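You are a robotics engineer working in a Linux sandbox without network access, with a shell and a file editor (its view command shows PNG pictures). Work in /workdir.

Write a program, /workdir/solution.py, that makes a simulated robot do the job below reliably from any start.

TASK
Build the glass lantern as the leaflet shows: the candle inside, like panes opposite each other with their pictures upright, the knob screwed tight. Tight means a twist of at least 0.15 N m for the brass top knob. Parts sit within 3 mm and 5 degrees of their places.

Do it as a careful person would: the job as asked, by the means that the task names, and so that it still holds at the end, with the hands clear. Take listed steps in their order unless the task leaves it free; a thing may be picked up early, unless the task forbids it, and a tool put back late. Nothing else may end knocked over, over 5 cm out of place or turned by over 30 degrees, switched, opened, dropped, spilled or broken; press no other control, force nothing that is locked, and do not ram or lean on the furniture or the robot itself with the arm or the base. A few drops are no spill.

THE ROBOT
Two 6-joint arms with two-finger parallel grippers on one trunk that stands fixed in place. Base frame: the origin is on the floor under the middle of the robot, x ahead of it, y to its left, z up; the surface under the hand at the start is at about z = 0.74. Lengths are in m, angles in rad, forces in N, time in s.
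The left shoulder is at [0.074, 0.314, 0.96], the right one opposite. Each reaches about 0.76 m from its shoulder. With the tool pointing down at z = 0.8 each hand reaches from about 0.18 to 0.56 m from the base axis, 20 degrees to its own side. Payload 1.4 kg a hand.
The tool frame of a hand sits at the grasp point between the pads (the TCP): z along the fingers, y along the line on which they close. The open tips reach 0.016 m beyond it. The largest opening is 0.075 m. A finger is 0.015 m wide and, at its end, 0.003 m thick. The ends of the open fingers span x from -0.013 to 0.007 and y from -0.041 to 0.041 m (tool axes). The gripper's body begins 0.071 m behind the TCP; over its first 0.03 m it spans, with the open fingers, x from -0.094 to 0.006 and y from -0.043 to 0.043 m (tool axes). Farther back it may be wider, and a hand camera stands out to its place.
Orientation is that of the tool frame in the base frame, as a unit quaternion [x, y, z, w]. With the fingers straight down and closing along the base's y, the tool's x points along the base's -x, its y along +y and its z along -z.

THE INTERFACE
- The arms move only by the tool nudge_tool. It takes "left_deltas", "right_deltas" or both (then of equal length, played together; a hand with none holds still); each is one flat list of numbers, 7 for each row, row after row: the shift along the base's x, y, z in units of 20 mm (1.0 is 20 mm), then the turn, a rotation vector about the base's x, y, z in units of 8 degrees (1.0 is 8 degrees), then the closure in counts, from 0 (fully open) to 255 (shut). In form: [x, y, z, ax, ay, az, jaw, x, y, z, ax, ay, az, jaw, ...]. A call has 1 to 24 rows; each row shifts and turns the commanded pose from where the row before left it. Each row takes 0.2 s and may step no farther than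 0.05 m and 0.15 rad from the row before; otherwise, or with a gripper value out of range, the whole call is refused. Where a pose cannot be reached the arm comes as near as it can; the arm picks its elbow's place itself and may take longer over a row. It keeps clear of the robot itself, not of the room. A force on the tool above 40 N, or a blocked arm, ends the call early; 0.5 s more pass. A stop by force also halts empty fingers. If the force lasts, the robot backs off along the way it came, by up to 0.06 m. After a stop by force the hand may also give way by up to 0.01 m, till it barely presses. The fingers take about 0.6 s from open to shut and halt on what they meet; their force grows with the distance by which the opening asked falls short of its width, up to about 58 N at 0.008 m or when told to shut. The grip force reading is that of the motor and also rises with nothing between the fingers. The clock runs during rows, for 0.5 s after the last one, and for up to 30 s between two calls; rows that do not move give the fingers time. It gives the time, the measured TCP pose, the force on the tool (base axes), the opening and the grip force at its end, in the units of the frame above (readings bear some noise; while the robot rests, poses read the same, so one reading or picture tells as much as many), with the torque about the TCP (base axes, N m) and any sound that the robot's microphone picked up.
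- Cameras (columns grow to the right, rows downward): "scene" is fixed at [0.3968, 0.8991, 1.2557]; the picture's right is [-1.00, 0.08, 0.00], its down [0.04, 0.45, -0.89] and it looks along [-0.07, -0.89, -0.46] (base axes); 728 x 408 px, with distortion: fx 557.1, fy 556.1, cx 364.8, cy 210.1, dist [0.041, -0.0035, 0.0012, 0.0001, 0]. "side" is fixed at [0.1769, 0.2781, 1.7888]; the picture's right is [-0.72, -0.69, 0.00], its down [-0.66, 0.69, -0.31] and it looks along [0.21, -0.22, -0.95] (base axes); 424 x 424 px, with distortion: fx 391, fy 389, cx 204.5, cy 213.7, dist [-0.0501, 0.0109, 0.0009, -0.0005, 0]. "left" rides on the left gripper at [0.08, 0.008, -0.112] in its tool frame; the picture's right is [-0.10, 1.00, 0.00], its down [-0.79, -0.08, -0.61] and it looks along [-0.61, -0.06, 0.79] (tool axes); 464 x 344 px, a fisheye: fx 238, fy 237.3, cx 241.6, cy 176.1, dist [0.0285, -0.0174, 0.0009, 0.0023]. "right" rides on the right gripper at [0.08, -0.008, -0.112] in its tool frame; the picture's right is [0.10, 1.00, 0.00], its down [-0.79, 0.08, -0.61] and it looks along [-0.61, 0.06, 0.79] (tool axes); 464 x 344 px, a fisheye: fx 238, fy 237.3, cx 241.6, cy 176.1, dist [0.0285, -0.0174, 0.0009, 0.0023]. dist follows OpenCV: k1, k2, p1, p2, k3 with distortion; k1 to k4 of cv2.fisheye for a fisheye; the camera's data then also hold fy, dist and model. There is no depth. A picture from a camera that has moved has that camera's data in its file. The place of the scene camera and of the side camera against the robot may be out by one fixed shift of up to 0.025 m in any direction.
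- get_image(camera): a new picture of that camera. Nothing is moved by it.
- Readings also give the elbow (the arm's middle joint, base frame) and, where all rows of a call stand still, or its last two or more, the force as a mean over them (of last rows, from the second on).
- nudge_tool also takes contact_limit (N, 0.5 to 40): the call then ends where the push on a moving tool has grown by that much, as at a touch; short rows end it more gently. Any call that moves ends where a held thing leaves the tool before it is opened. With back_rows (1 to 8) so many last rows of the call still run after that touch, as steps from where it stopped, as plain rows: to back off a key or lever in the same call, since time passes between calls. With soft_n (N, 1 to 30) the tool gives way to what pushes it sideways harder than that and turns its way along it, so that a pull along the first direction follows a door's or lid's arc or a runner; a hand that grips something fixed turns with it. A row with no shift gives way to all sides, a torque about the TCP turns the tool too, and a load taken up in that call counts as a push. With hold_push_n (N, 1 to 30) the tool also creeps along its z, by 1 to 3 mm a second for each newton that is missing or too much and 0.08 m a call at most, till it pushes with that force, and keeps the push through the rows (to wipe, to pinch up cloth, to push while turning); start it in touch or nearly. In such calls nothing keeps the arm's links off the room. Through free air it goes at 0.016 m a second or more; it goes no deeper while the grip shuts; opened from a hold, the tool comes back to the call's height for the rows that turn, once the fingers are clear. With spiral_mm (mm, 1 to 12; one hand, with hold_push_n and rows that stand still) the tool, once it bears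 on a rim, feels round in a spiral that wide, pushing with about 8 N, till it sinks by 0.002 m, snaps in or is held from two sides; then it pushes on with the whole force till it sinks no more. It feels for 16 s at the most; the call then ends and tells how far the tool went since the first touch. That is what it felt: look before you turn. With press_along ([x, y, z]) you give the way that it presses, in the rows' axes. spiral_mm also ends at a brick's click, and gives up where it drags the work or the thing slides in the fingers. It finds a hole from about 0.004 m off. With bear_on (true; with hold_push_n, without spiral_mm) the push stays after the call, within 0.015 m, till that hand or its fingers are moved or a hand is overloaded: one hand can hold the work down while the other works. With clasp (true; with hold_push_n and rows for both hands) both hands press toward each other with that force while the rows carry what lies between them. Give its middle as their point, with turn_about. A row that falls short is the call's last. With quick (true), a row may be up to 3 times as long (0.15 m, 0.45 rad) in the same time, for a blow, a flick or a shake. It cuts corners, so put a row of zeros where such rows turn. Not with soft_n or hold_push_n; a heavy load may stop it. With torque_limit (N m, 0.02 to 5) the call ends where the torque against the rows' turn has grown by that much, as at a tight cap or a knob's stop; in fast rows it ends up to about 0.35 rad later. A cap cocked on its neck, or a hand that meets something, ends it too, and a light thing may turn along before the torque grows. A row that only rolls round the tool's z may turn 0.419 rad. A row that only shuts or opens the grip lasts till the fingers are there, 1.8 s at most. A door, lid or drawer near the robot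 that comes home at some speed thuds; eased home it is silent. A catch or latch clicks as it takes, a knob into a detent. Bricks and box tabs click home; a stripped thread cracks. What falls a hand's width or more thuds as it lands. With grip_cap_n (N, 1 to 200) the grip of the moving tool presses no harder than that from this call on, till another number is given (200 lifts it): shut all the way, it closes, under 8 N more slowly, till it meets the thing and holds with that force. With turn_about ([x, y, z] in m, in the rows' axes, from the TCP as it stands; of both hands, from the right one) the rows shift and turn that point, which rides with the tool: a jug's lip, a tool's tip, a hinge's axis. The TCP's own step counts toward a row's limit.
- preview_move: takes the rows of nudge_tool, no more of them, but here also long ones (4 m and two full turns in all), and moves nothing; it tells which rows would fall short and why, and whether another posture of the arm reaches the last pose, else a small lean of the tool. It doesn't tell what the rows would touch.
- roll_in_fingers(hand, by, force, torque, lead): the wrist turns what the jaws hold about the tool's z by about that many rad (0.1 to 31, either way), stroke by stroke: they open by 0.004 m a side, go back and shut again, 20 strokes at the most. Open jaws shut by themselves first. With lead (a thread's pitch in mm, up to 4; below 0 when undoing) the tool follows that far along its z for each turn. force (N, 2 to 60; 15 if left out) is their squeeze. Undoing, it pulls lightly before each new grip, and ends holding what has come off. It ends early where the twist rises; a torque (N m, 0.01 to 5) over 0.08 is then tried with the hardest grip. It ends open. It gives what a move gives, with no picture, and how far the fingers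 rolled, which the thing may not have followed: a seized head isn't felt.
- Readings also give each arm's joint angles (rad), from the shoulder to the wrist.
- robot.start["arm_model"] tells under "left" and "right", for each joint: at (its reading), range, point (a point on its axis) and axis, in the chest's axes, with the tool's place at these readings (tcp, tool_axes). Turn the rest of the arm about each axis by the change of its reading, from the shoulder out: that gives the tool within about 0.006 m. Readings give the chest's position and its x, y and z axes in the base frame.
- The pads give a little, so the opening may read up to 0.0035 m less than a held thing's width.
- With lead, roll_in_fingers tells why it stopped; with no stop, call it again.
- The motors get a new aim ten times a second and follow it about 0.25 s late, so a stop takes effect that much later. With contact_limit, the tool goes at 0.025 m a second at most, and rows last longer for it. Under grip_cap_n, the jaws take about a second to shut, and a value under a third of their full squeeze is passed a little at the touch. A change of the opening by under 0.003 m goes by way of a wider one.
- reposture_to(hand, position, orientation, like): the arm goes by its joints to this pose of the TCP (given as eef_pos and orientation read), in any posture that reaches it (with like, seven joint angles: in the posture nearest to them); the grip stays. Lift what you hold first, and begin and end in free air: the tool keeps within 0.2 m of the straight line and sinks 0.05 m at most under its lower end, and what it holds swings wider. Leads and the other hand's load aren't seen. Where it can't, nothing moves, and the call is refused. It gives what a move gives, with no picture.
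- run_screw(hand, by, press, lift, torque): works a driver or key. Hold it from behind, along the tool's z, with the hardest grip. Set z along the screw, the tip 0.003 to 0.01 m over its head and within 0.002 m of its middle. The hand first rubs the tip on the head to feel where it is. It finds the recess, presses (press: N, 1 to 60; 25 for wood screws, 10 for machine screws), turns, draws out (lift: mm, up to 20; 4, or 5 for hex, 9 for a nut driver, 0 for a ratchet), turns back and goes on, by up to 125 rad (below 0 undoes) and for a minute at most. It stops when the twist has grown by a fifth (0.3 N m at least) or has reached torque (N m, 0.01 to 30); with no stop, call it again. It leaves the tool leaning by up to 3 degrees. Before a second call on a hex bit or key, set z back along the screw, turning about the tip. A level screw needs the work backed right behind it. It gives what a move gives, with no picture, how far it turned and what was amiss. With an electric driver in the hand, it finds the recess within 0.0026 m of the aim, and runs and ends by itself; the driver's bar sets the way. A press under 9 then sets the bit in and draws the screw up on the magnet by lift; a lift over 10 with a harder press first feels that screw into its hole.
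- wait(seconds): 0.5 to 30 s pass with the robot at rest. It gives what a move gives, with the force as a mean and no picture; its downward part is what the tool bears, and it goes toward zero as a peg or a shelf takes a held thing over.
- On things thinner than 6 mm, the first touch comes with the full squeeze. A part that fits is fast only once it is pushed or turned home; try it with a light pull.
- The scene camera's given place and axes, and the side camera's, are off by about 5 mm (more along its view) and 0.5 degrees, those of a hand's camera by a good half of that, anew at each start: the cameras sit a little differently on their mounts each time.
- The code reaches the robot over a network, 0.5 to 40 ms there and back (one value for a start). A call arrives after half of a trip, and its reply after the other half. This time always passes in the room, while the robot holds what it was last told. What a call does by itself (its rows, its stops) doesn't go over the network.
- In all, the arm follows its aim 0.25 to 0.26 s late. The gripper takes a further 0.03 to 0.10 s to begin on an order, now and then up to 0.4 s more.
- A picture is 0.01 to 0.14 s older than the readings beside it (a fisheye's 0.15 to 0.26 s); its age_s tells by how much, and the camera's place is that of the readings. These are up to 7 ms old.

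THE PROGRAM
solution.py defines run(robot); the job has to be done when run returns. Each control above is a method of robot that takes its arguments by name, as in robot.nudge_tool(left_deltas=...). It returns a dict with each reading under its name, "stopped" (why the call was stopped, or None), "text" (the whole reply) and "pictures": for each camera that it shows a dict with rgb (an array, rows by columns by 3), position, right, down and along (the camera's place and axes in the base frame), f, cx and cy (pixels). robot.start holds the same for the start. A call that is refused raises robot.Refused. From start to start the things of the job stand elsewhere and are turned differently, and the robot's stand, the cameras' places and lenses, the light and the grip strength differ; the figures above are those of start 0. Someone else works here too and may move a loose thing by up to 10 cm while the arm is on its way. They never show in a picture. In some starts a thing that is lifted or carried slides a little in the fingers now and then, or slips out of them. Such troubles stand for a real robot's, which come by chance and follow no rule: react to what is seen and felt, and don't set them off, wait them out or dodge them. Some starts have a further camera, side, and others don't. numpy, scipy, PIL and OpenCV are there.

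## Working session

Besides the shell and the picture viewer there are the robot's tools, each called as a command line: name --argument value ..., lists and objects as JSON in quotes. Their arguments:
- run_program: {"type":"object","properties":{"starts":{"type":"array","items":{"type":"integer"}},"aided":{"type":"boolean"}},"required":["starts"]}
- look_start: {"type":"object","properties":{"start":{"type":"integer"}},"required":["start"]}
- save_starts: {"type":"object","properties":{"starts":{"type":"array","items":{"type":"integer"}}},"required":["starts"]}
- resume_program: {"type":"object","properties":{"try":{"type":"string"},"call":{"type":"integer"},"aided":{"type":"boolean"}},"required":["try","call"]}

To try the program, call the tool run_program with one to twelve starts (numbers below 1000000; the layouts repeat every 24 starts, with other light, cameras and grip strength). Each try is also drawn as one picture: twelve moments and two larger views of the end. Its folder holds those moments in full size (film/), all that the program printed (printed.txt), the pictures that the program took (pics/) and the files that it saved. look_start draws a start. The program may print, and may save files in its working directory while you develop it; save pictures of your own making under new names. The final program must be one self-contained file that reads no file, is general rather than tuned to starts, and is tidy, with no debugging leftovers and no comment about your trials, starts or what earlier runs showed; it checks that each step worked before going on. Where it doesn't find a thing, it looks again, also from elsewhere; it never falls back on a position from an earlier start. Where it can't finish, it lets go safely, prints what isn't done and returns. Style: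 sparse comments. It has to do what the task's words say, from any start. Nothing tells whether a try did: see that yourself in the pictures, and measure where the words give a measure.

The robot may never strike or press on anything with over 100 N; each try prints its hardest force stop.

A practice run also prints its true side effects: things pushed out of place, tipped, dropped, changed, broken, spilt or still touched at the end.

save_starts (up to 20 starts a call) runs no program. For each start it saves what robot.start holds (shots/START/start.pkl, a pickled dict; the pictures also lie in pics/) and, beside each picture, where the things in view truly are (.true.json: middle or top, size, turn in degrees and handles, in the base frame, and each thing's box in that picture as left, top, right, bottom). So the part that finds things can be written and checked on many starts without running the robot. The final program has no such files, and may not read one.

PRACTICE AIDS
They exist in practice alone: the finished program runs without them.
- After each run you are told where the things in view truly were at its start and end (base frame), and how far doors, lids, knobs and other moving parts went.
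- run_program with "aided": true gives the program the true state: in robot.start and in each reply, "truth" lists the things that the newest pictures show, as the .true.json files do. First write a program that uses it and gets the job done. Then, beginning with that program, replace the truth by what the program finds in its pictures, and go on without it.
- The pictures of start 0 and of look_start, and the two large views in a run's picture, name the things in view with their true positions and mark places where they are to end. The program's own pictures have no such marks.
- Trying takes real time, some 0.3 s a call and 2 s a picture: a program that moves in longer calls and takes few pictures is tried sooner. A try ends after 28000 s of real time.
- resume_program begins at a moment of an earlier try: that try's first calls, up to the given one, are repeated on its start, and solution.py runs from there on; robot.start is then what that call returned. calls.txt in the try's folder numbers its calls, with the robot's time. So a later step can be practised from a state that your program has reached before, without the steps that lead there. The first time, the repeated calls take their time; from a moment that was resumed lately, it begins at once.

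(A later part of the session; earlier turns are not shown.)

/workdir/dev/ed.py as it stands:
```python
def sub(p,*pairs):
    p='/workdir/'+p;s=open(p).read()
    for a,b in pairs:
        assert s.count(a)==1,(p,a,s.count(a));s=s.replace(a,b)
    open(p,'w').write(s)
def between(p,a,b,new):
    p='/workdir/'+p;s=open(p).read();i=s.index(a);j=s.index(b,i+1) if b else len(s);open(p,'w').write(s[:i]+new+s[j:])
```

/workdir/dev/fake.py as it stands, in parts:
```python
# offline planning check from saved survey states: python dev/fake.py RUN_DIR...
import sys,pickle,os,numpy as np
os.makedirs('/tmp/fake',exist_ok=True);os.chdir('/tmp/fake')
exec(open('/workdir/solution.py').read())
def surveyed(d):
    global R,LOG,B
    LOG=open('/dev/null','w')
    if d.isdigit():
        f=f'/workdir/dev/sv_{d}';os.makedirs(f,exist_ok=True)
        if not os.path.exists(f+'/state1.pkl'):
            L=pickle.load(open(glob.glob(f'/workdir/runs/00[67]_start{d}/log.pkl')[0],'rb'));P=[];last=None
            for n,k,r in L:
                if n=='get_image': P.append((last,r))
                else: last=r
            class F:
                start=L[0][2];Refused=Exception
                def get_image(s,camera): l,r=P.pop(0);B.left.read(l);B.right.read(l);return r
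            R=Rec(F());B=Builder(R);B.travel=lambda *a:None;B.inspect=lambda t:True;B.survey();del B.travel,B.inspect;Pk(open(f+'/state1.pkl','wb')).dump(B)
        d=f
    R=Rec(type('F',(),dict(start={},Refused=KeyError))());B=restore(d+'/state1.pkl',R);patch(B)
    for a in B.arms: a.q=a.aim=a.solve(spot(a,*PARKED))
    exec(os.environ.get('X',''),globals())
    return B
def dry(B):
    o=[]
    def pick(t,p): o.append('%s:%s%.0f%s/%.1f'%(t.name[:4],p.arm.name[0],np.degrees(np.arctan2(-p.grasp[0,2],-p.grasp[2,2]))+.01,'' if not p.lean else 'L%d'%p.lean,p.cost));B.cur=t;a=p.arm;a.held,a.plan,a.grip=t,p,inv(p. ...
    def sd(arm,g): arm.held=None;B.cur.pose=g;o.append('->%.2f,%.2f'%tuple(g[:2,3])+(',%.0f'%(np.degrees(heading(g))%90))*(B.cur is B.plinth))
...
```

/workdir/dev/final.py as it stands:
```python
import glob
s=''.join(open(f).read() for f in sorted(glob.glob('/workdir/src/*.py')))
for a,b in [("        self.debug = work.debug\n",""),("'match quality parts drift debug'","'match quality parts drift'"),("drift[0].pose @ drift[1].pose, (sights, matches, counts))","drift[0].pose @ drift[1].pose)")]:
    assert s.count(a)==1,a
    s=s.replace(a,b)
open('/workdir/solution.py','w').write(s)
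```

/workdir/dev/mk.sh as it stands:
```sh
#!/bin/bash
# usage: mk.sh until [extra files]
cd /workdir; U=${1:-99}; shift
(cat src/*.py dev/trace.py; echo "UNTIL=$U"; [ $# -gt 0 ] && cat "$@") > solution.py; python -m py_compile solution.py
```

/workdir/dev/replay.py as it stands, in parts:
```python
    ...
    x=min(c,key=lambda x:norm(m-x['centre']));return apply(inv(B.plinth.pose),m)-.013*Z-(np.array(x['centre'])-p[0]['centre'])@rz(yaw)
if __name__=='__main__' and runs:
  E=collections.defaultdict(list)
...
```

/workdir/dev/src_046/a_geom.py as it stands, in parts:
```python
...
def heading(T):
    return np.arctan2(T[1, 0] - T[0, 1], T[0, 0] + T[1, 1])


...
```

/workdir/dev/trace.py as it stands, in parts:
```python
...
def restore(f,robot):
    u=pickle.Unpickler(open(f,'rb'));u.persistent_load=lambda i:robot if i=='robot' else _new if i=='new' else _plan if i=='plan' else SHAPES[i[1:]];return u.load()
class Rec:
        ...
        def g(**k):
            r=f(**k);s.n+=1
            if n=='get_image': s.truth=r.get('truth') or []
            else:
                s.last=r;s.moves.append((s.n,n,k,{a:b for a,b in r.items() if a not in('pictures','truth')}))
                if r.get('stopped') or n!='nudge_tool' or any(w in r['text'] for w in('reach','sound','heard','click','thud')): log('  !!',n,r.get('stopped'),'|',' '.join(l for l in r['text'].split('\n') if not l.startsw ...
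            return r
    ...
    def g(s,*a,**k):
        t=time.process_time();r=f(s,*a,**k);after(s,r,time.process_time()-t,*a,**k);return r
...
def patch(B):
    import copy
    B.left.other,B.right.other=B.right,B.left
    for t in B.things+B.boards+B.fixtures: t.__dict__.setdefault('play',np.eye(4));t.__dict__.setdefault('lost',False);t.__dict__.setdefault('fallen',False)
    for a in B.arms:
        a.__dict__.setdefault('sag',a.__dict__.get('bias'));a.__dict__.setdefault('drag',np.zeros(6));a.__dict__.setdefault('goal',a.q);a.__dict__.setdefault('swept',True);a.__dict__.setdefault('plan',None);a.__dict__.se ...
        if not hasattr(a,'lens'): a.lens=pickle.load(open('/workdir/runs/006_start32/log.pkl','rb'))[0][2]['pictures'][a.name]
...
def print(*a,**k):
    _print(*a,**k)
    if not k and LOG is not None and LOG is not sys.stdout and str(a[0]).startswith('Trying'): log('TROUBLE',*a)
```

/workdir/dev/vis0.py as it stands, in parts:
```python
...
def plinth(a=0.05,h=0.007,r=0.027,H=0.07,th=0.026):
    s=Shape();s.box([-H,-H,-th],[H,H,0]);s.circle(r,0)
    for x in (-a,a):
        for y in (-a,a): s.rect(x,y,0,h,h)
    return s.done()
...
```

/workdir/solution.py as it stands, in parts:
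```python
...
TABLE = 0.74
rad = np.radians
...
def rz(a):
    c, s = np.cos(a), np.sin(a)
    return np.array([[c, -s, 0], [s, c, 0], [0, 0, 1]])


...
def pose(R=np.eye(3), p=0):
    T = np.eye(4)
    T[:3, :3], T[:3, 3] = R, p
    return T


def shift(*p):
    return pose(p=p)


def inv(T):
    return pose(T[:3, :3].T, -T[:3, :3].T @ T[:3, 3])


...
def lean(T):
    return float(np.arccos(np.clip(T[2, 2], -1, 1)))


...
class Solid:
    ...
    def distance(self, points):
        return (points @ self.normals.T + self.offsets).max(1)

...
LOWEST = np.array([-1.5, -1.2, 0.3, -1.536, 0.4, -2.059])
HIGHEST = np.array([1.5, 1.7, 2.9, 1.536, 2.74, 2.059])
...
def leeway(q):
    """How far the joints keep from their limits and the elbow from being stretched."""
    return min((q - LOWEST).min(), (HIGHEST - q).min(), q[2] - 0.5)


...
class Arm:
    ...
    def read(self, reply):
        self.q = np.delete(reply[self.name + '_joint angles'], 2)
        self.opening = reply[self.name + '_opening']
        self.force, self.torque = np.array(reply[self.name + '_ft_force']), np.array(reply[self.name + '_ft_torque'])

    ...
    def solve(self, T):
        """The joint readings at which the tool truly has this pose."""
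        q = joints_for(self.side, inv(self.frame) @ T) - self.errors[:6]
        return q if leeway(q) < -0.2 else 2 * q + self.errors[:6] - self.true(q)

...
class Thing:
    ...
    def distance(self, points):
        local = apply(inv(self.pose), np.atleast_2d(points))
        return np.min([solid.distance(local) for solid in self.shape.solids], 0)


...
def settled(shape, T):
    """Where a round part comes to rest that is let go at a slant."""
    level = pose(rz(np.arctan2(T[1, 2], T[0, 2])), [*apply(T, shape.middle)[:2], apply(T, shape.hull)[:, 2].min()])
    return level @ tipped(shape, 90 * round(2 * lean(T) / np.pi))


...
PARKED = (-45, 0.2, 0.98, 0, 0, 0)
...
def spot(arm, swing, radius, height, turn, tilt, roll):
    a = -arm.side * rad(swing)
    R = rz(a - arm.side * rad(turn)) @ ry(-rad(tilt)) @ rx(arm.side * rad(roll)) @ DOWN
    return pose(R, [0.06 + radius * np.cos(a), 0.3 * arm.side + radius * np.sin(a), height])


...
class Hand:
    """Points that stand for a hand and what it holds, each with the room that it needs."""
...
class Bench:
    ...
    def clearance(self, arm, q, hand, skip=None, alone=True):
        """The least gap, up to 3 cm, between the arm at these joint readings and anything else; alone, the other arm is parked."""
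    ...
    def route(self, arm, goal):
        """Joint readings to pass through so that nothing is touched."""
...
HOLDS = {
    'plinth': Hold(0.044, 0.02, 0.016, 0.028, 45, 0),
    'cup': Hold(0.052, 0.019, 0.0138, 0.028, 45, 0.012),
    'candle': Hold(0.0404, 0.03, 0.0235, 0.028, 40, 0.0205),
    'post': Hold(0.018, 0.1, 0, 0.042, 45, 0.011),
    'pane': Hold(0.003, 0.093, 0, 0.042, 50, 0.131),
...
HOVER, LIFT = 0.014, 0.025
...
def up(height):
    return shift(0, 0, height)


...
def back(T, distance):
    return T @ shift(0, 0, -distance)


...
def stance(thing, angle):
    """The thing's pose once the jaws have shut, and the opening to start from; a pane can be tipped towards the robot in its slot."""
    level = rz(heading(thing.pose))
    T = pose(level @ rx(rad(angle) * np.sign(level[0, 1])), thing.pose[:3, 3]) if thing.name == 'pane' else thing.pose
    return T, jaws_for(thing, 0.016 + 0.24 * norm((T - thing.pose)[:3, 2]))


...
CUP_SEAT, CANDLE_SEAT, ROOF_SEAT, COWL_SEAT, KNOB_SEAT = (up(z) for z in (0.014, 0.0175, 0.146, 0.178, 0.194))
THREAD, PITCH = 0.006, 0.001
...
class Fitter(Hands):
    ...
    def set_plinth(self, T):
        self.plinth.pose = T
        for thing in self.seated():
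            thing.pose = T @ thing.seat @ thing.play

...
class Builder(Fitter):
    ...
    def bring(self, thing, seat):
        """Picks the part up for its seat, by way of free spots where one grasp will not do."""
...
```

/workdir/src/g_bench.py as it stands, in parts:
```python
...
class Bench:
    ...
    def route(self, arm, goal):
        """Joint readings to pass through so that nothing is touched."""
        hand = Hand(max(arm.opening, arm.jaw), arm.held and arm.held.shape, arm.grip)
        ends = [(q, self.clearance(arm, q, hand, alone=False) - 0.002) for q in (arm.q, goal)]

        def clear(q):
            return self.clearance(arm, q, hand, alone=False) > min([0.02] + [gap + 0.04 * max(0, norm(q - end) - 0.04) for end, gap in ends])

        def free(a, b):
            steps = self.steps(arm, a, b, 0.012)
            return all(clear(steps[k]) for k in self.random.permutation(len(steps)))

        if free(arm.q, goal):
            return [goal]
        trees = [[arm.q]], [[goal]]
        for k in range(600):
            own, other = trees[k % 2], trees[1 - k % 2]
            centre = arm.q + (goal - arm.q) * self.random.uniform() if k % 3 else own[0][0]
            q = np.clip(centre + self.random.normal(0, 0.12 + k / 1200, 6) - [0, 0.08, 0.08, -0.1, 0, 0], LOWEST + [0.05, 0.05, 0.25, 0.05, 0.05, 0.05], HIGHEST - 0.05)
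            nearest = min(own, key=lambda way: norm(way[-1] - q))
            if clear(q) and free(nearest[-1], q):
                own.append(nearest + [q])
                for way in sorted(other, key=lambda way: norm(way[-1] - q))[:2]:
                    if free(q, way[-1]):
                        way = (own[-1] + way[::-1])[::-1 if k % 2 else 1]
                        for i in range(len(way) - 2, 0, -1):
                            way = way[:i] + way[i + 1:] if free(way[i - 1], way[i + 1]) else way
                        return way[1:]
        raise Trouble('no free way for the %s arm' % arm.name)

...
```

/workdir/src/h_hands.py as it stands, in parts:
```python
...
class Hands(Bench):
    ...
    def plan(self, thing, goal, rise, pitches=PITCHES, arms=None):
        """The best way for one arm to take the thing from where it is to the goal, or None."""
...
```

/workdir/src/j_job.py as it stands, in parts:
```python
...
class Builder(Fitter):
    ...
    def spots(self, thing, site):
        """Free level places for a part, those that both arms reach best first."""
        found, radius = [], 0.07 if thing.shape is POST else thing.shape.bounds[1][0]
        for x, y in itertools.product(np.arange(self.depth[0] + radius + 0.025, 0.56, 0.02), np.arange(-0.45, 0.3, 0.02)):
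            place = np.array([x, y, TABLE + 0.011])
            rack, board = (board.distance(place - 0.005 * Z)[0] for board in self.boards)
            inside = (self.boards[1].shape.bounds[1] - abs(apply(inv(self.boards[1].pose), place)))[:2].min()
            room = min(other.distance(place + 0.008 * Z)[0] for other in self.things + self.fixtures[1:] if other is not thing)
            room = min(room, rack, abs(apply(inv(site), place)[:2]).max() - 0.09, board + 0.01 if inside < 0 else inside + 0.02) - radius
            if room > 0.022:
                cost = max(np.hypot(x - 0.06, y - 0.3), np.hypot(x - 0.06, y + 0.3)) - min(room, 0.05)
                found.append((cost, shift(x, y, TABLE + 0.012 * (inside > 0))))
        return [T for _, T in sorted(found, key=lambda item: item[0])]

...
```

View /workdir/v/s153.png

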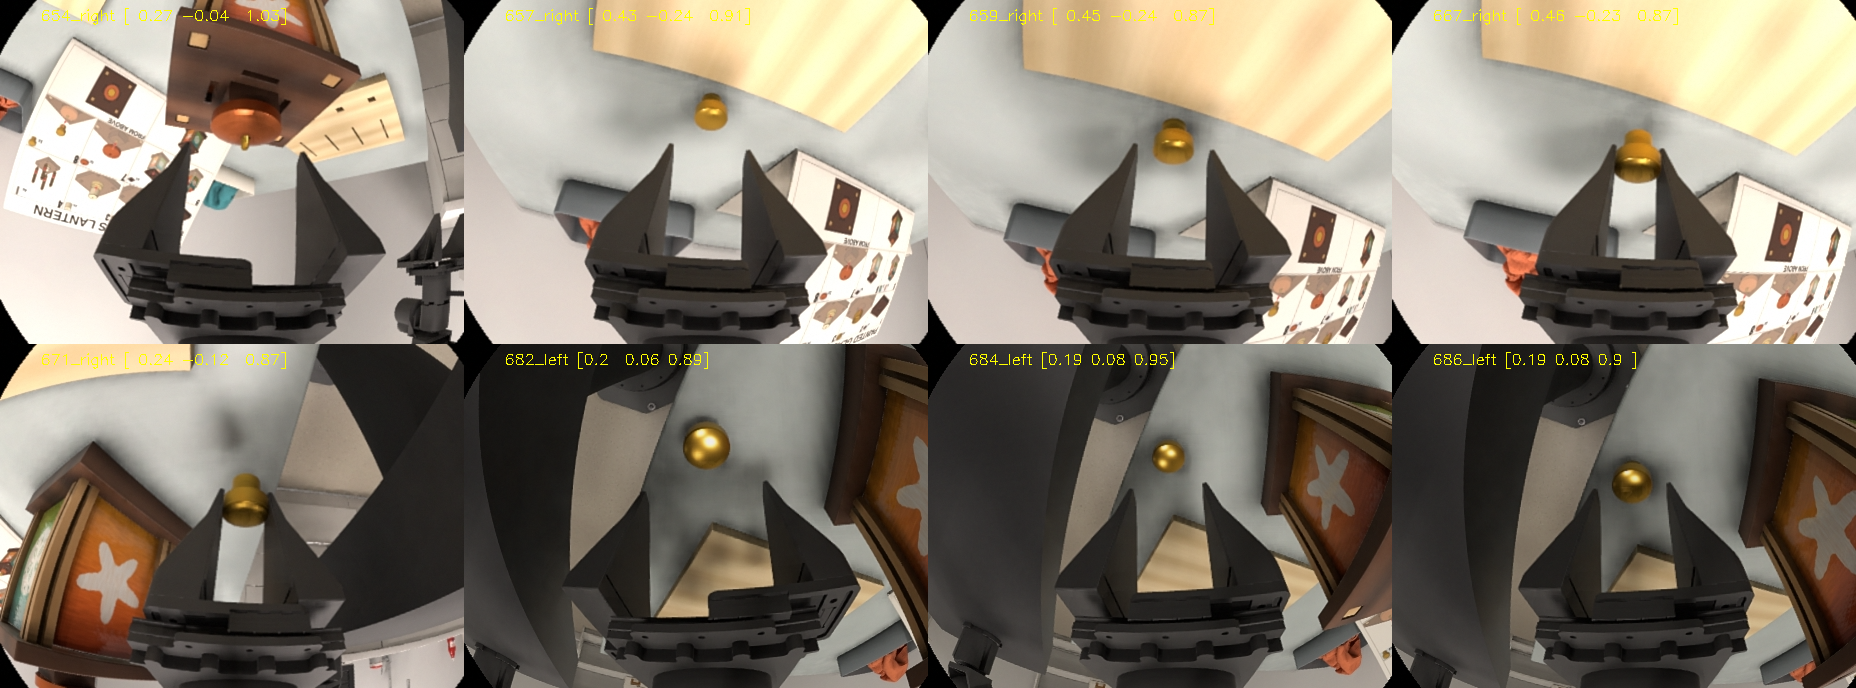

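View /workdir/v/s148.png

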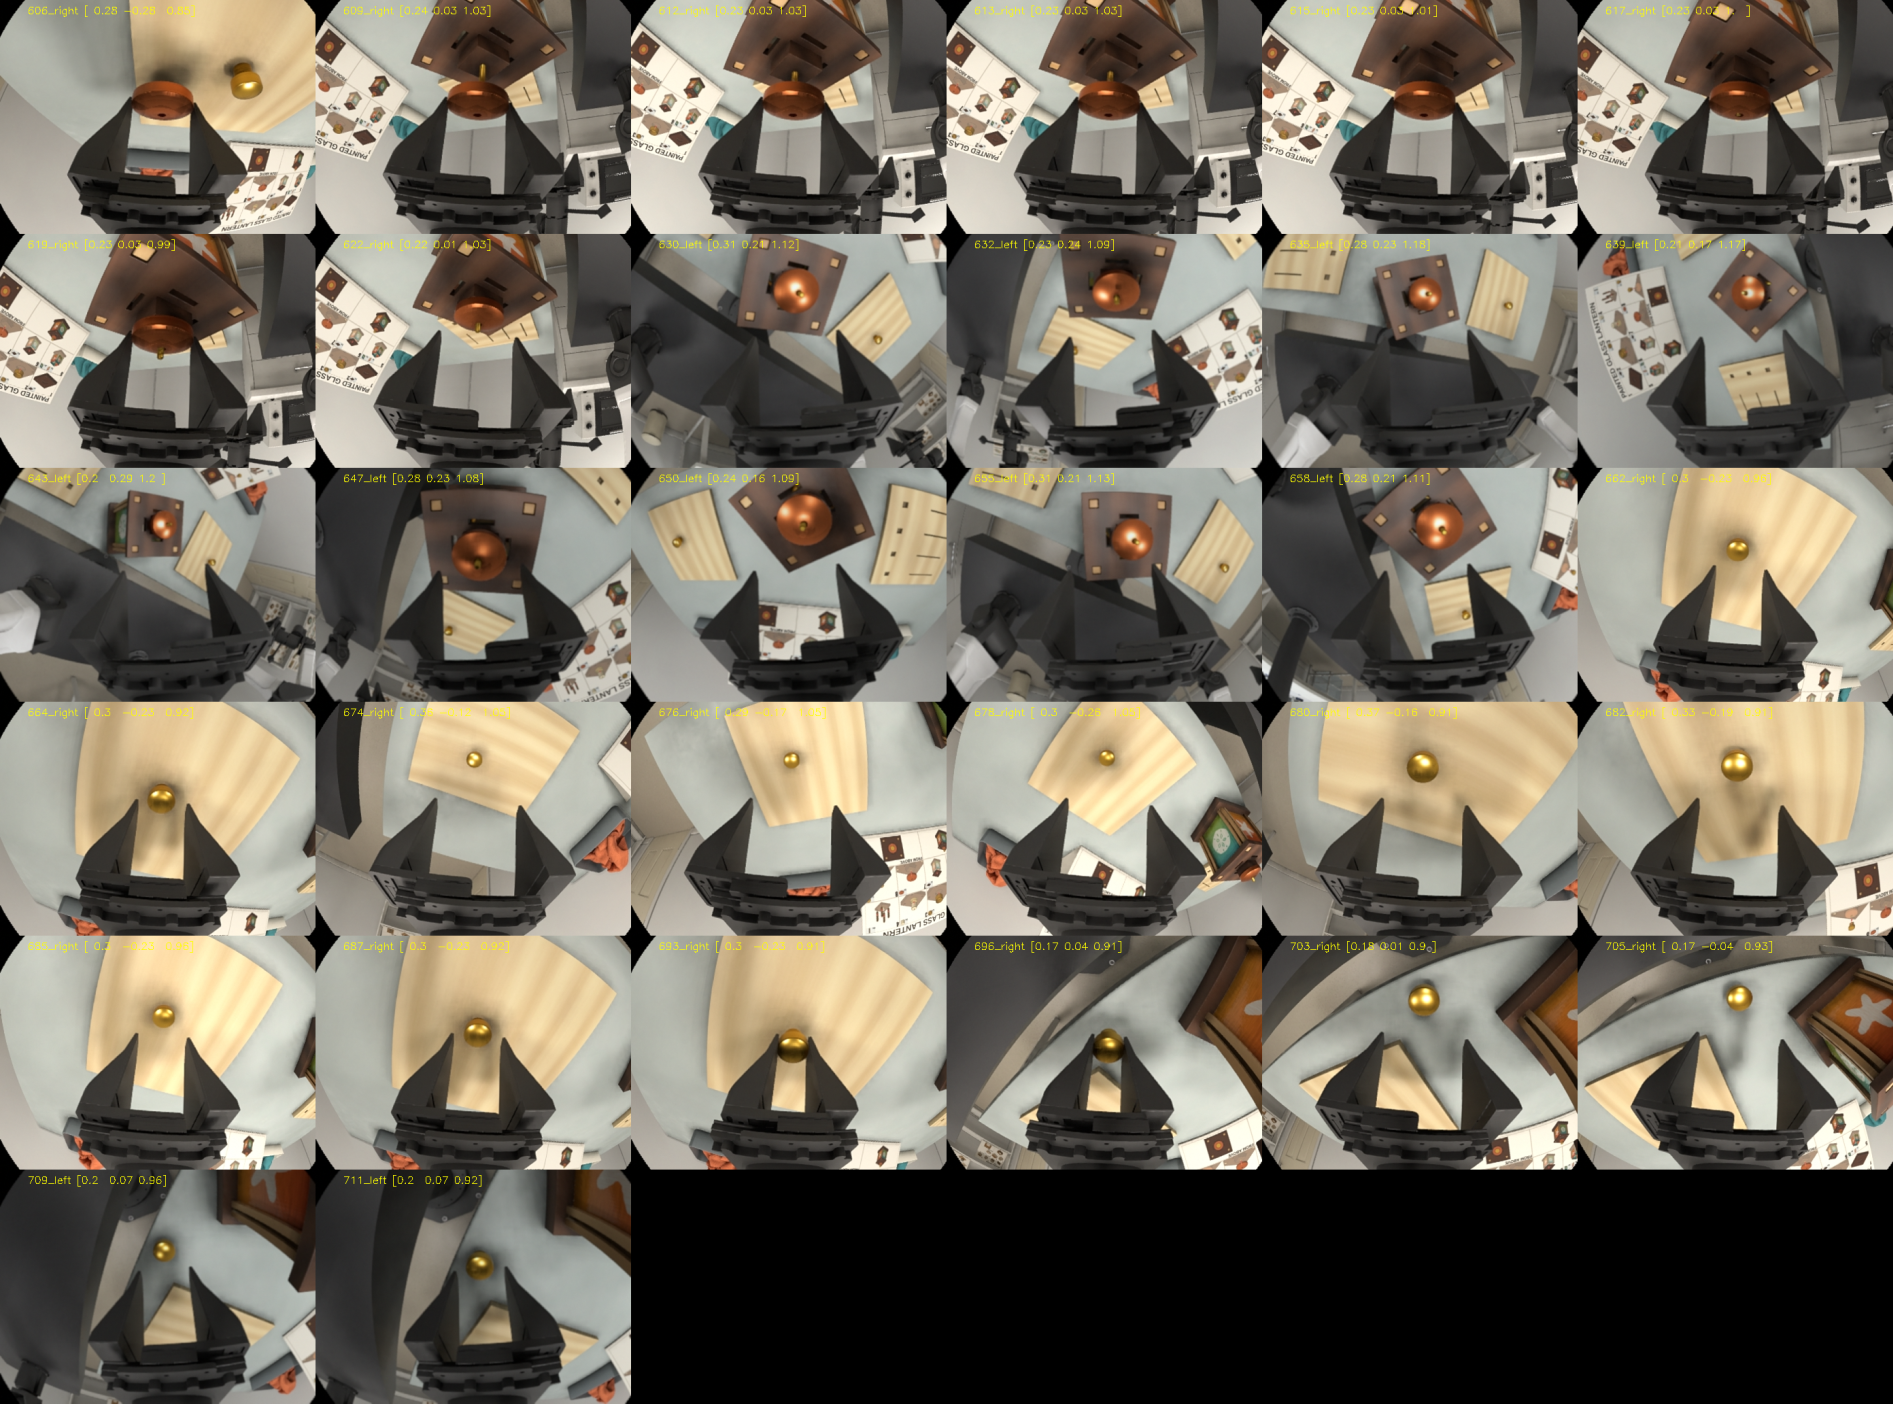

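```bash
cd /workdir; dev/mk.sh 99; cp solution.py dev/devbuild.py; cp dev/solution_047.py solution.py; ls runs/045_start129/*.pkl | xargs -n1 basename | tr '\n' ' '; cat > dev/rt.py <<'E'
import sys,pickle,os,numpy as np
os.makedirs('/tmp/fake',exist_ok=True);os.chdir('/tmp/fake')
exec(open('/workdir/dev/devbuild.py').read())
LOG=open('/dev/null','w')
def load(f):
    global R,B
    R=Rec(type('F',(),dict(start={},Refused=KeyError))());B=restore(f,R);patch(B)
    for a in B.arms: a.q=a.aim=a.solve(spot(a,*PARKED));a.parked=True
    return B
def trial(B,thing,seat,n=4):
    """fake picks and set-downs, real routes"""
    out=[]
    def go(arm,T):
        res=[]
        for k in range(n):
            t=time.process_time()
            try: w=B.route(arm,arm.solve(T));res.append('%d/%.0fs'%(len(w),time.process_time()-t))
            except Trouble: res.append('X/%.0fs'%(time.process_time()-t))
            if res[-1].startswith('1/'): break
        h=Hand(arm.jaw,arm.held and arm.held.shape,arm.grip)
        out.append('%s(%.0f,%.0f)'%(','.join(res),1e3*B.clearance(arm,arm.q,h,alone=False),1e3*B.clearance(arm,arm.solve(T),h,alone=False)));arm.q=arm.solve(T)
    def pick(t,p,tol):
        a=p.arm;a.other.q=a.other.solve(spot(a.other,*PARKED));a.jaw=a.opening=stance(t,p.lean)[1];out.append('pick %s%.0f'%(a.name[0],np.degrees(np.arctan2(-p.grasp[0,2],-p.grasp[2,2]))))
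        d=0.07 if leeway(a.solve(back(p.start@p.grasp,.07)))>.01 else .03
        go(a,back(p.start@p.grasp,d));a.held,a.plan,a.grip=t,p,inv(p.grasp);a.jaw=a.opening=HOLDS[t.name].width;t.pose=up(LIFT)@p.start;a.q=a.solve(t.pose@p.grasp)
    def sd(arm,g):
        out.append('down %.2f,%.2f'%tuple(g[:2,3]));go(arm,up(LIFT)@g@inv(arm.grip));arm.held.pose=settled(arm.held.shape,g) if lean(g)>.1 else g;arm.held=None;arm.jaw=arm.opening=.04;arm.q=arm.solve(back(g@inv(arm.grip),.045));go(arm,spot(arm,*PARKED))
    B.pick,B.set_down=pick,sd
    try:
        p=B.bring(thing,seat);out.append('insert');go(p.arm,up(HOLDS[thing.name].entry+HOVER)@p.end@p.grasp)
    except Trouble as e: out.append('!!'+str(e))
    return ' '.join(out)
if __name__=='__main__':
    for yaw in (120,118):
      for kx,ky in((.562,-.194),(.56,-.19)):
        B=load('/workdir/runs/045_start129/state14.pkl');B.set_plinth(pose(rz(rad(yaw)),[.37,.09,TABLE]));B.knob.pose=shift(kx,ky,TABLE)
        print(trial(B,B.knob,KNOB_SEAT@up(THREAD)),flush=True)
E
OMP_NUM_THREADS=1 timeout 500 python dev/rt.py
```

```text
follow.pkl state1.pkl state10.pkl state11.pkl state12.pkl state13.pkl state14.pkl state15.pkl state2.pkl state3.pkl state4.pkl state5.pkl state6.pkl state7.pkl state8.pkl state9.pkl trace.pkl pick r-20 1/0s(30,30) down 0.23,0.01 X/3s,X/4s,3/2s,2/1s(19,11) 2/0s,2/0s,2/0s,2/0s(7,30) pick l-0 3/0s,3/1s,3/1s,3/0s(30,30) insert 3/0s,3/0s,3/0s,4/0s(21,14)
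pick r-20 1/0s(30,30) down 0.23,0.01 3/2s,3/1s,4/1s,4/0s(17,11) 3/0s,2/0s,2/0s,2/0s(7,30) pick l-0 2/0s,3/0s,3/0s,2/0s(30,30) insert 3/0s,4/1s,3/0s,3/0s(21,14)
pick r-20 1/0s(30,30) down 0.23,0.01 4/2s,4/1s,X/3s,3/1s(19,11) 2/0s,2/0s,2/0s,2/0s(7,30) pick l-0 2/1s,2/1s,3/0s,3/0s(30,30) insert 3/0s,3/0s,3/0s,3/0s(21,14)
pick r-20 1/0s(30,30) down 0.23,0.01 3/2s,2/1s,X/3s,3/3s(17,11) 2/0s,2/0s,2/1s,2/0s(7,30) pick l-0 3/1s,3/0s,2/0s,3/1s(30,30) insert 3/0s,3/0s,3/0s,3/0s(21,14)
```

```bash
cd /workdir; python - <<'E'
exec(open('/workdir/dev/ed.py').read())
sub('src/g_bench.py',("""        for k in range(600):
            own, other = trees[k % 2], trees[1 - k % 2]
            centre = arm.q + (goal - arm.q) * self.random.uniform() if k % 3 else own[0][0]
            q = np.clip(centre + self.random.normal(0, 0.12 + k / 1200, 6) - [0, 0.08, 0.08, -0.1, 0, 0], LOWEST + [0.05, 0.05, 0.25, 0.05, 0.05, 0.05], HIGHEST - 0.05)
""","""        for k in range(2400):
            own, other = trees[k % 2], trees[1 - k % 2]
            centre = arm.q + (goal - arm.q) * self.random.uniform() if k % 3 else own[0][0]
            q = centre + self.random.normal(0, 0.12 + k % 600 / 1200, 6) - [0, 0.08, 0.08, -0.1, 0, 0]
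            if k > 200 and k % 5 < 2:  # short steps lead out of tight corners
                q = own[self.random.integers(len(own))][-1] + self.random.normal(0, 0.08, 6)
            q = np.clip(q, LOWEST + [0.05, 0.05, 0.25, 0.05, 0.05, 0.05], HIGHEST - 0.05)
"""))
E
dev/mk.sh 99; cp solution.py dev/devbuild.py; cp dev/solution_047.py solution.py
cat > dev/rt2.py <<'E'
import sys
sys.argv=sys.argv[:];exec(open('/workdir/dev/rt.py').read().split("if __name__")[0])
rng=np.random.default_rng(int(sys.argv[1]))
fs=sorted(glob.glob('/workdir/runs/04[56]_start*/state14.pkl'))[int(sys.argv[1])%2::2]
for f in fs:
  for rep in range(3):
    B=load(f);k=B.knob
    if rep:
        for _ in range(100):
            x,y=rng.uniform(B.depth[0]+.03,B.depth[1]-.08),rng.uniform(-.45,B.plinth.pose[1,3]+.15)
            if min(t.distance(np.array([x,y,TABLE+.01]))[0] for t in [B.plinth,B.boards[0]])>.04 and abs(B.boards[1].distance(np.array([x,y,TABLE+.01]))[0])>.0015: break
        k.pose=shift(x,y,TABLE+.012*(B.boards[1].distance(np.array([x,y,TABLE+.01]))[0]<0))
    o=trial(B,k,KNOB_SEAT@up(THREAD),2)
    print(f.split('/')[3][-3:],'%.2f,%.2f'%tuple(k.pose[:2,3]) if 0 else '',o if 'X' in o or '!!' in o or any('/%ds'%s in o for s in range(2,60)) else 'ok',flush=True)
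E
OMP_NUM_THREADS=1 timeout 500 python dev/rt.py; (OMP_NUM_THREADS=1 timeout 400 python dev/rt2.py 0 > /tmp/r0.txt & OMP_NUM_THREADS=1 timeout 400 python dev/rt2.py 1 > /tmp/r1.txt; wait); cat /tmp/r0.txt /tmp/r1.txt | grep -c ok;  cat /tmp/r0.txt /tmp/r1.txt | grep -v ok | cut -c1-260
```

```text
pick r-20 1/0s(30,30) down 0.23,0.01 3/2s,5/3s,3/1s,4/1s(19,11) 2/0s,2/0s,2/0s,2/0s(7,30) pick l-0 2/0s,3/0s,3/1s,2/0s(30,30) insert 3/0s,4/0s,3/0s,3/0s(21,14)
pick r-20 1/0s(30,30) down 0.23,0.01 5/1s,4/1s,2/3s,3/1s(17,11) 2/0s,2/0s,2/0s,2/0s(7,30) pick l-0 2/0s,2/0s,3/0s,3/1s(30,30) insert 3/0s,3/0s,3/0s,3/0s(21,14)
pick r-20 1/0s(30,30) down 0.23,0.01 4/5s,5/1s,3/1s,3/1s(19,11) 2/0s,3/0s,3/0s,2/0s(7,30) pick l-0 3/0s,3/1s,2/1s,3/0s(30,30) insert 3/0s,4/0s,3/0s,3/1s(21,14)
pick r-20 1/0s(30,30) down 0.23,0.01 5/1s,3/1s,3/1s,3/1s(17,11) 2/0s,2/0s,2/0s,2/0s(7,30) pick l-0 3/0s,3/0s,2/0s,2/1s(30,30) insert 3/0s,4/0s,4/0s,3/0s(21,14)
59
129  pick r-20 1/0s(30,30) down 0.23,0.01 4/3s,3/1s(23,11) 2/0s,2/0s(7,30) pick l-0 4/1s,3/0s(30,30) insert 2/0s,3/0s(21,14)
129  pick r-10 1/0s(30,30) down 0.23,0.01 2/2s,3/1s(21,12) 3/1s,3/0s(15,30) pick l-0 3/1s,3/0s(30,30) insert 3/0s,4/0s(21,14)
135  pick r-20 1/0s(30,30) down 0.22,0.01 3/9s,3/1s(21,12) 2/0s,2/0s(8,30) pick l-0 4/1s,3/1s(30,28) insert 3/0s,3/0s(16,14)
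140  pick r-20 1/0s(30,30) down 0.22,-0.03 X/14s,X/12s(19,11) 3/2s,2/1s(11,30) pick l-0 4/1s,4/2s(30,11) insert 4/2s,3/1s(11,14)
140  pick r-20 1/0s(30,30) down 0.22,-0.03 X/13s,X/15s(25,11) 3/5s,3/4s(11,30) pick l-0 3/0s,3/0s(30,11) insert 3/0s,3/0s(11,14)
140  pick r-20 1/0s(30,30) down 0.22,-0.03 X/14s,X/14s(25,11) 2/0s,3/2s(11,30) pick l-0 3/1s,3/0s(30,11) insert 4/1s,3/0s(11,14)
132  pick r10 1/0s(30,30) down 0.23,-0.07 3/1s,2/0s(25,10) 2/0s,2/0s(10,30) pick l-0 2/0s,3/0s(30,8) insert 3/0s,3/2s(14,14)
132  pick r10 1/0s(30,30) down 0.23,-0.07 2/0s,2/0s(25,10) 2/0s,2/0s(10,30) pick l-0 3/0s,3/0s(30,8) insert 4/2s,3/0s(14,14)
132  pick r10 1/0s(30,30) down 0.23,-0.07 2/0s,2/0s(25,10) 2/0s,2/0s(10,30) pick l-0 3/0s,2/1s(30,8) insert 3/3s,3/1s(14,14)
128  pick r-10 1/0s(30,20) down 0.22,0.01 2/1s,2/1s(25,9) 2/1s,3/2s(13,30) pick l-0 3/1s,3/0s(30,29) insert 3/0s,2/0s(18,14)
```

```bash
cd /workdir; grep -A25 "STEP 13 done" runs/045_start140/log.txt | cut -c1-150; cat > /tmp/t.py <<'E'
exec(open('/workdir/dev/rt.py').read().split("if __name__")[0])
B=load('/workdir/runs/045_start140/state14.pkl');print(B.plinth.pose[:3,3],np.degrees(heading(B.plinth.pose)),B.depth,B.knob.pose[:3,3])
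seat=KNOB_SEAT@up(THREAD)
task=B.knob,B.plinth.pose@seat,HOLDS['knob'].entry+HOVER,(0,)
for T in B.spots(B.knob,B.plinth.pose)[:40]:
    was=B.knob.pose;B.knob.pose=T;p=B.plan(*task);B.knob.pose=was
    if p:
        q=B.plan(B.knob,T,LIFT);_print(T[:2,3]*1000,p.arm.name,'%.2f'%p.cost,q and (q.arm.name,'%.2f'%q.cost,np.degrees(np.arctan2(-q.grasp[0,2],-q.grasp[2,2])),np.degrees(heading(q.end))))
E
OMP_NUM_THREADS=1 python /tmp/t.py
```

```text
558 STEP 13 done; resume at call 557 clock 928 cpu 2
558  pick knob right cost 0.91 pitch -20 lean 0
558   route 2 0.1s
560   resight knob True m0.91 f0.90 n53  0.1s
562   resight knob True m0.81 f0.91 n52  0.1s
568   held knob m69 n37 g[-4.0 -0.3 26.9][0.0 -19.9 -0.0] op26.2 
568 TROUBLE Trying again: no free way for the right arm.
568  insert knob
568   route 2 0.2s
572   work 82 71 - - - 41 77 off[-1.4 -2.2 18.1][-0.4 -0.2 -0.6]  m60 n37 g[-4.0 -0.3 26.9][0.0 -19.9 -0.0]
575   work 82 70 - - - 42 82 off[-0.1 -0.0 8.6][-0.0 0.1 0.2]  m67 n37 g[-4.0 -0.3 26.9][0.0 -19.9 -0.0]
576     slide [0.6 -1.0 0.1][-0.2 -0.5 0.1] aim z -5.0 F [0.  1.6 1. ]
578     slide [0.7 -1.2 0.7][-0.2 -0.0 -0.1] aim z 2.1 F [-0.7 -2.5 -2.8]
579     slide [0.7 -0.8 0.7][-0.1 -0.0 -0.1] aim z 3.6 F [-0.6 -1.1 -2. ]
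580     slide [1.1 -0.9 1.7][-0.1 0.1 0.0] aim z 5.1 F [-0.6 -0.9 -2.4]
581     slide [0.7 -0.8 1.7][-0.1 0.4 -0.1] aim z 6.7 F [-2.7 -3.5 -5.1]
582     slide [-0.1 -0.7 1.9][-0.1 0.6 -0.1] aim z 8.2 F [-0.1 -0.3 -2.7]
584     slide [0.0 -0.8 0.5][-0.2 -0.4 0.0] aim z -5.0 F [0.5 0.3 0.8]
584   caught True
584  inserted [0.0 -0.8 0.5][-0.2 -0.4 0.0] F [0.5 0.3 0.8]
585   !! nudge_tool stopped in row 2 (right hand): the torque grew by the amount asked; the commanded pose is now the measured one | right joints allo
585     turn False 1 T 0.01
587 TROUBLE Trying again: a straight move is out of reach.
589   route 2 0.9s
596   work 97 62 - - - - 63 | 90 69 - 79 - - 80 
596   misfit knob m0.62 n96 [-0.3 1.2 0.9][1.4 0.6 -0.0] true 
[0.3 0.1 0.7] 14.950820495052884 (np.float64(0.18103352821350852), np.float64(0.6310335282135084)) [ 0.6 -0.3  0.7]
[220. -30.] left 0.70 ('right', '0.91', np.float64(-20.0), np.float64(105.0))
[220. -50.] left 0.69 ('right', '0.88', np.float64(10.0), np.float64(-45.000000000000014))
[220. -70.] left 0.70 ('right', '0.70', np.float64(-0.0), np.float64(-45.000000000000014))
[220. -90.] left 0.70 ('right', '0.68', np.float64(-0.0), np.float64(-45.000000000000014))
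[ 220. -110.] left 0.71 ('right', '0.68', np.float64(-0.0), np.float64(-45.000000000000014))
[240. -90.] left 0.69 ('right', '0.63', np.float64(-0.0), np.float64(0.0))
[ 240. -110.] left 0.70 ('right', '0.61', np.float64(-0.0), np.float64(14.999999999999998))
[260. -90.] left 0.69 ('right', '0.62', np.float64(-0.0), np.float64(0.0))
[280. -90.] left 0.69 ('right', '0.61', np.float64(-0.0), np.float64(14.999999999999998))
[280. -70.] left 0.69 ('right', '0.63', np.float64(-0.0), np.float64(-15.00000000000005))
[ 260. -110.] left 0.69 ('right', '0.60', np.float64(-0.0), np.float64(29.999999999999996))
[300. -90.] left 0.70 ('right', '0.60', np.float64(-0.0), np.float64(14.999999999999998))
[300. -70.] left 0.70 ('right', '0.62', np.float64(-0.0), np.float64(0.0))
[ 280. -110.] left 0.70 ('right', '0.59', np.float64(-0.0), np.float64(45.0))
[320. -90.] left 0.72 ('right', '0.59', np.float64(-0.0), np.float64(29.999999999999996))
[320. -70.] left 0.72 ('right', '0.62', np.float64(-0.0), np.float64(0.0))
[ 220. -130.] left 0.71 ('right', '0.60', np.float64(-0.0), np.float64(45.0))
[340. -70.] left 0.72 ('right', '0.61', np.float64(-0.0), np.float64(14.999999999999998))
[ 300. -110.] left 0.73 ('right', '0.59', np.float64(-0.0), np.float64(29.999999999999996))
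[340. -90.] left 0.74 ('right', '0.59', np.float64(-0.0), np.float64(29.999999999999996))
[360. -70.] left 0.73 ('right', '0.61', np.float64(-0.0), np.float64(14.999999999999998))
[360. -50.] left 0.73 ('right', '0.67', np.float64(-10.0), np.float64(14.999999999999998))
[ 320. -110.] left 0.74 ('right', '0.59', np.float64(-0.0), np.float64(29.999999999999996))
[ 240. -130.] left 0.70 ('right', '0.59', np.float64(-0.0), np.float64(45.0))
[ 220. -150.] left 0.75 ('right', '0.60', np.float64(-0.0), np.float64(45.0))
[380. -70.] left 0.75 ('right', '0.60', np.float64(-0.0), np.float64(29.999999999999996))
[360. -90.] left 0.75 ('right', '0.59', np.float64(-0.0), np.float64(29.999999999999996))
[380. -50.] left 0.73 ('right', '0.61', np.float64(-0.0), np.float64(14.999999999999998))
[ 260. -130.] left 0.73 ('right', '0.59', np.float64(-0.0), np.float64(45.0))
[ 340. -110.] left 0.76 ('right', '0.59', np.float64(-0.0), np.float64(29.999999999999996))
[400. -70.] left 0.77 ('right', '0.60', np.float64(-0.0), np.float64(29.999999999999996))
[400. -50.] left 0.75 ('right', '0.61', np.float64(-0.0), np.float64(14.999999999999998))
[380. -90.] left 0.76 ('right', '0.59', np.float64(-0.0), np.float64(29.999999999999996))
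[ 280. -130.] left 0.74 ('right', '0.59', np.float64(-0.0), np.float64(29.999999999999996))
[ 220. -170.] left 0.77 ('right', '0.61', np.float64(-0.0), np.float64(45.0))
[ 360. -110.] left 0.77 ('right', '0.59', np.float64(-0.0), np.float64(29.999999999999996))
[420. -50.] left 0.77 ('right', '0.60', np.float64(-0.0), np.float64(29.999999999999996))
[ 300. -130.] left 0.75 ('right', '0.59', np.float64(-0.0), np.float64(29.999999999999996))
[420. -70.] left 0.80 ('right', '0.60', np.float64(-0.0), np.float64(29.999999999999996))
[400. -90.] left 0.79 ('right', '0.59', np.float64(-0.0), np.float64(29.999999999999996))
```

```bash
cd /workdir; python - <<'E'
exec(open('/workdir/dev/ed.py').read())
sub('src/j_job.py',('''"""Free level places for a part, those that both arms reach best first."""''','''"""Free level places for a part, first those that both arms reach, with room around them and away from the trunk."""'''),
("""                cost = max(np.hypot(x - 0.06, y - 0.3), np.hypot(x - 0.06, y + 0.3)) - min(room, 0.05)
                found.append((cost, shift""","""                cost = max(np.hypot(x - 0.06, abs(y) + 0.3), 0.44) - min(room, 0.05, (x - 0.22) / 2)
                found.append((cost + self.random.uniform(0, 0.015), shift"""))
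sub('dev/fake.py',("/workdir/solution.py","/workdir/dev/devbuild.py"),("def pick(t,p):","def pick(t,p,*_):"))
E
dev/mk.sh 99; cp solution.py dev/devbuild.py; cp dev/solution_047.py solution.py; tail -n +41 dev/fake.py
(OMP_NUM_THREADS=1 timeout 400 python dev/rt2.py 0 > /tmp/r0.txt & OMP_NUM_THREADS=1 timeout 400 python dev/rt2.py 1 > /tmp/r1.txt; wait); cat /tmp/r0.txt /tmp/r1.txt | grep -c ok;  cat /tmp/r0.txt /tmp/r1.txt | grep -v ok | cut -c1-260
```

```text
            ok=[leeway(p.arm.solve(p.end@pose(rz(a))@p.grasp))>.06 for a in np.arange(-30,31)*.1];o.append('span%.1f'%(.1*sum(len(list(itertools.takewhile(bool,x))) for x in(ok[30:],ok[29::-1]))))
    B.pick,B.set_down,B.look_at,B.fit_in=pick,sd,lambda *a:[],fit
    B.surveyed,B.placed=True,False
    for t in B.things: t.done=False
    for k,(n,step) in enumerate(B.agenda()):
        try: step()
        except Trouble as e: o.append('!!'+str(e));break
    return o
if 'fake' in sys.argv[0]:
  for d in sys.argv[1:]:
    B=surveyed(d);t0=time.time();o=dry(B);print(d[-2:],*o,'%.0fs'%(time.time()-t0))
66
132  pick r-0 1/0s(30,30) down 0.23,-0.09 3/3s,2/0s(25,19) 2/1s,2/0s(18,30) pick l-0 2/0s,2/1s(30,18) insert 3/1s,3/3s(19,14)
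132  pick r-0 1/0s(30,30) down 0.23,-0.09 2/2s,2/1s(25,19) 2/0s,2/1s(18,30) pick l-0 3/0s,2/1s(30,18) insert 3/1s,4/1s(19,14)
131  pick l-30 1/0s(30,30) down 0.29,-0.07 4/0s,3/0s(25,20) 3/3s,3/1s(18,30) pick l-0 2/0s,2/0s(30,30) insert 3/0s,3/0s(25,14)
```

```bash
cd /workdir; D=($(ls -d /workdir/runs/04[56]_start*)); (OMP_NUM_THREADS=1 timeout 550 python dev/fake.py ${D[@]:0:12} > /tmp/f0.txt 2>&1 & OMP_NUM_THREADS=1 timeout 550 python dev/fake.py ${D[@]:12} > /tmp/f1.txt 2>&1; wait); cat /tmp/f0.txt /tmp/f1.txt | sed -E 's/ (post|pane):[^ ]+//g; s/ w[0-9]+\/[0-9]+//g' | cut -c1-250
```

```text
21 plin:l0/0.5 ->0.36,0.06,0 cup:r0/0.6 cand:r-10/0.7 roof:r-20/0.9 cowl:r20/1.0 knob:r0/0.6 ->0.33,-0.07 knob:l0/0.9 span1.4 6s
22 plin:l0/0.5 ->0.36,0.11,0 cup:l0/0.5 cand:r0/0.6 roof:r-20/0.9 cowl:r-20/0.9 knob:r0/0.6 ->0.32,-0.05 knob:l0/0.7 span3.4 16s
24 cup:l0/0.5 ->0.35,0.01 plin:l0/0.5 ->0.30,0.15,30 cup:l0/0.5 cand:l0/0.6 roof:l-20/1.0 cowl:r-30/1.0 knob:r0/0.5 ->0.36,0.01 knob:l0/0.8 span3.6 22s
25 plin:l0/0.5 ->0.37,0.09,15 cup:l-40/1.2 cand:l40/1.3 roof:r-20/0.9 cowl:r-20/1.0 knob:r0/0.5 ->0.33,-0.07 knob:l0/0.7 span3.2 15s
26 cup:l0/0.5 ->0.33,-0.07 plin:l0/0.6 ->0.37,0.09,15 cup:l0/0.5 cand:r0/0.6 roof:r-20/0.9 cowl:r-30/1.2 knob:r-30/1.0 ->0.32,-0.07 knob:l0/0.8 span1.5 17s
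27 plin:r0/0.7 ->0.34,-0.03,0 cup:r0/0.5 cand:r0/0.5 roof:r0/0.6 cowl:r0/0.6 knob:r10/0.8 ->0.30,-0.17 knob:r0/0.7 span3.3 21s
28 plin:l0/0.5 ->0.36,0.11,30 cup:l0/0.5 cand:l0/0.5 roof:l-10/0.8 cowl:r-20/1.0 knob:l0/0.6 span4.2 17s
29 plin:l0/0.5 ->0.37,0.09,30 cup:l0/0.5 cand:l0/0.5 roof:r-20/0.9 cowl:r-30/1.0 knob:r-20/0.9 ->0.27,0.01 knob:l0/0.7 span3.3 18s
31 plin:l0/0.5 ->0.36,0.11,30 cup:r0/0.6 cand:r0/0.7 roof:r-20/0.9 cowl:r-30/1.0 knob:r0/0.8 ->0.29,-0.07 knob:l0/0.7 span3.4 16s
35 cand:l0/0.5 ->0.27,-0.01 plin:l0/0.5 ->0.36,0.11,30 cup:r0/0.6 cand:l0/0.5 roof:r-20/0.9 cowl:r-30/1.0 knob:r-20/0.9 ->0.26,0.01 knob:l0/0.7 span3.2 19s
39 plin:r0/0.5 ->0.34,-0.06,75 cup:r0/0.5 cand:r0/0.5 roof:r0/0.5 cowl:r0/0.6 knob:r0/0.7 span3.7 14s
40 plin:l0/0.5 ->0.33,0.07,15 cup:r0/0.5 cand:r0/0.5 roof:r-10/0.8 cowl:r-20/0.8 knob:r0/0.6 ->0.32,-0.07 knob:l0/0.7 span3.4 19s
20 cup:l0/0.5 ->0.29,-0.07 plin:l0/0.6 ->0.36,0.11,30 cup:l0/0.5 cand:r0/0.7 roof:r-20/0.9 cowl:r-30/1.0 knob:l0/0.7 span3.4 19s
23 plin:l0/0.5 ->0.33,0.07,15 cup:r0/0.5 cand:r0/0.6 roof:r-10/0.7 cowl:l0/0.7 knob:r50/1.7 ->0.30,-0.07 knob:r-40/1.3 ->0.36,-0.07 knob:l0/0.7 span3.3 26s
30 plin:l0/0.5 ->0.36,0.12,30 cup:r0/0.6 cand:l0/0.5 roof:r-20/1.0 cowl:r-30/1.0 knob:r0/0.7 ->0.30,-0.07 knob:l0/0.7 span3.4 19s
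32 plin:l0/0.6 ->0.33,0.05,15 cup:r0/0.5 cand:r0/0.5 roof:r-10/0.7 cowl:r10/0.9 knob:r0/0.5 ->0.29,-0.11 knob:l0/0.7 span3.4 19s
33 plin:r0/0.6 ->0.39,0.03,15 cup:r0/0.5 cand:r0/0.6 roof:r-30/1.1 cowl:r-20/0.9 knob:r0/0.5 ->0.33,-0.13 knob:l0/1.2 span0.7 11s
34 plin:l0/0.5 ->0.33,0.13,30 cup:r0/0.7 cand:r-20/0.8 roof:r-30/1.0 cowl:l-20/0.9 knob:r0/0.5 ->0.34,-0.03 knob:l0/0.8 span3.3 19s
36 plin:r0/0.5 ->0.34,-0.03,0 cup:r0/0.5 cand:r0/0.5 roof:r0/0.6 cowl:r-30/1.0 knob:r0/1.0 span1.3 32s
37 plin:l0/0.6 ->0.33,0.11,15 cup:r0/0.6 cand:r0/0.7 roof:r-20/0.9 cowl:l0/0.7 knob:l0/0.7 span3.2 17s
38 plin:l0/0.5 ->0.34,0.12,30 cup:r0/0.6 cand:r0/0.6 roof:r-20/0.9 cowl:r-20/0.9 knob:r0/0.8 ->0.34,-0.05 knob:l0/0.7 span3.6 20s
41 plin:l0/0.5 ->0.33,0.06,75 cup:r-20/0.8 cand:r0/0.5 roof:r-10/0.7 cowl:r-20/0.9 knob:r20/0.9 ->0.28,-0.07 knob:l0/0.7 span3.2 18s
42 cand:r0/0.5 ->0.33,-0.11 plin:l0/0.5 ->0.39,0.07,15 cup:r0/0.6 cand:r0/0.6 roof:r-30/1.1 cowl:r-20/0.9 knob:r0/0.6 ->0.32,-0.09 knob:l0/1.0 span0.9 18s
43 plin:l0/0.5 ->0.37,0.09,30 cup:r0/0.9 cand:r-20/0.8 roof:r-20/1.1 cowl:r-20/0.9 knob:r0/0.5 ->0.30,-0.07 knob:l0/0.6 span3.5 17s
```

```bash
cd /workdir; python dev/final.py; python -m py_compile solution.py; diff dev/solution_047.py solution.py; cp solution.py dev/solution_048.py
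```

```text
1085c1085
<         for k in range(600):
---
>         for k in range(2400):
1088c1088,1091
<             q = np.clip(centre + self.random.normal(0, 0.12 + k / 1200, 6) - [0, 0.08, 0.08, -0.1, 0, 0], LOWEST + [0.05, 0.05, 0.25, 0.05, 0.05, 0.05], HIGHEST - 0.05)
---
>             q = centre + self.random.normal(0, 0.12 + k % 600 / 1200, 6) - [0, 0.08, 0.08, -0.1, 0, 0]
>             if k > 200 and k % 5 < 2:  # short steps lead out of tight corners
>                 q = own[self.random.integers(len(own))][-1] + self.random.normal(0, 0.08, 6)
>             q = np.clip(q, LOWEST + [0.05, 0.05, 0.25, 0.05, 0.05, 0.05], HIGHEST - 0.05)
1824c1827
<         """Free level places for a part, those that both arms reach best first."""
---
>         """Free level places for a part, first those that both arms reach, with room around them and away from the trunk."""
1833,1834c1836,1837
<                 cost = max(np.hypot(x - 0.06, y - 0.3), np.hypot(x - 0.06, y + 0.3)) - min(room, 0.05)
<                 found.append((cost, shift(x, y, TABLE + 0.012 * (inside > 0))))
---
>                 cost = max(np.hypot(x - 0.06, abs(y) + 0.3), 0.44) - min(room, 0.05, (x - 0.22) / 2)
>                 found.append((cost + self.random.uniform(0, 0.015), shift(x, y, TABLE + 0.012 * (inside > 0))))
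```

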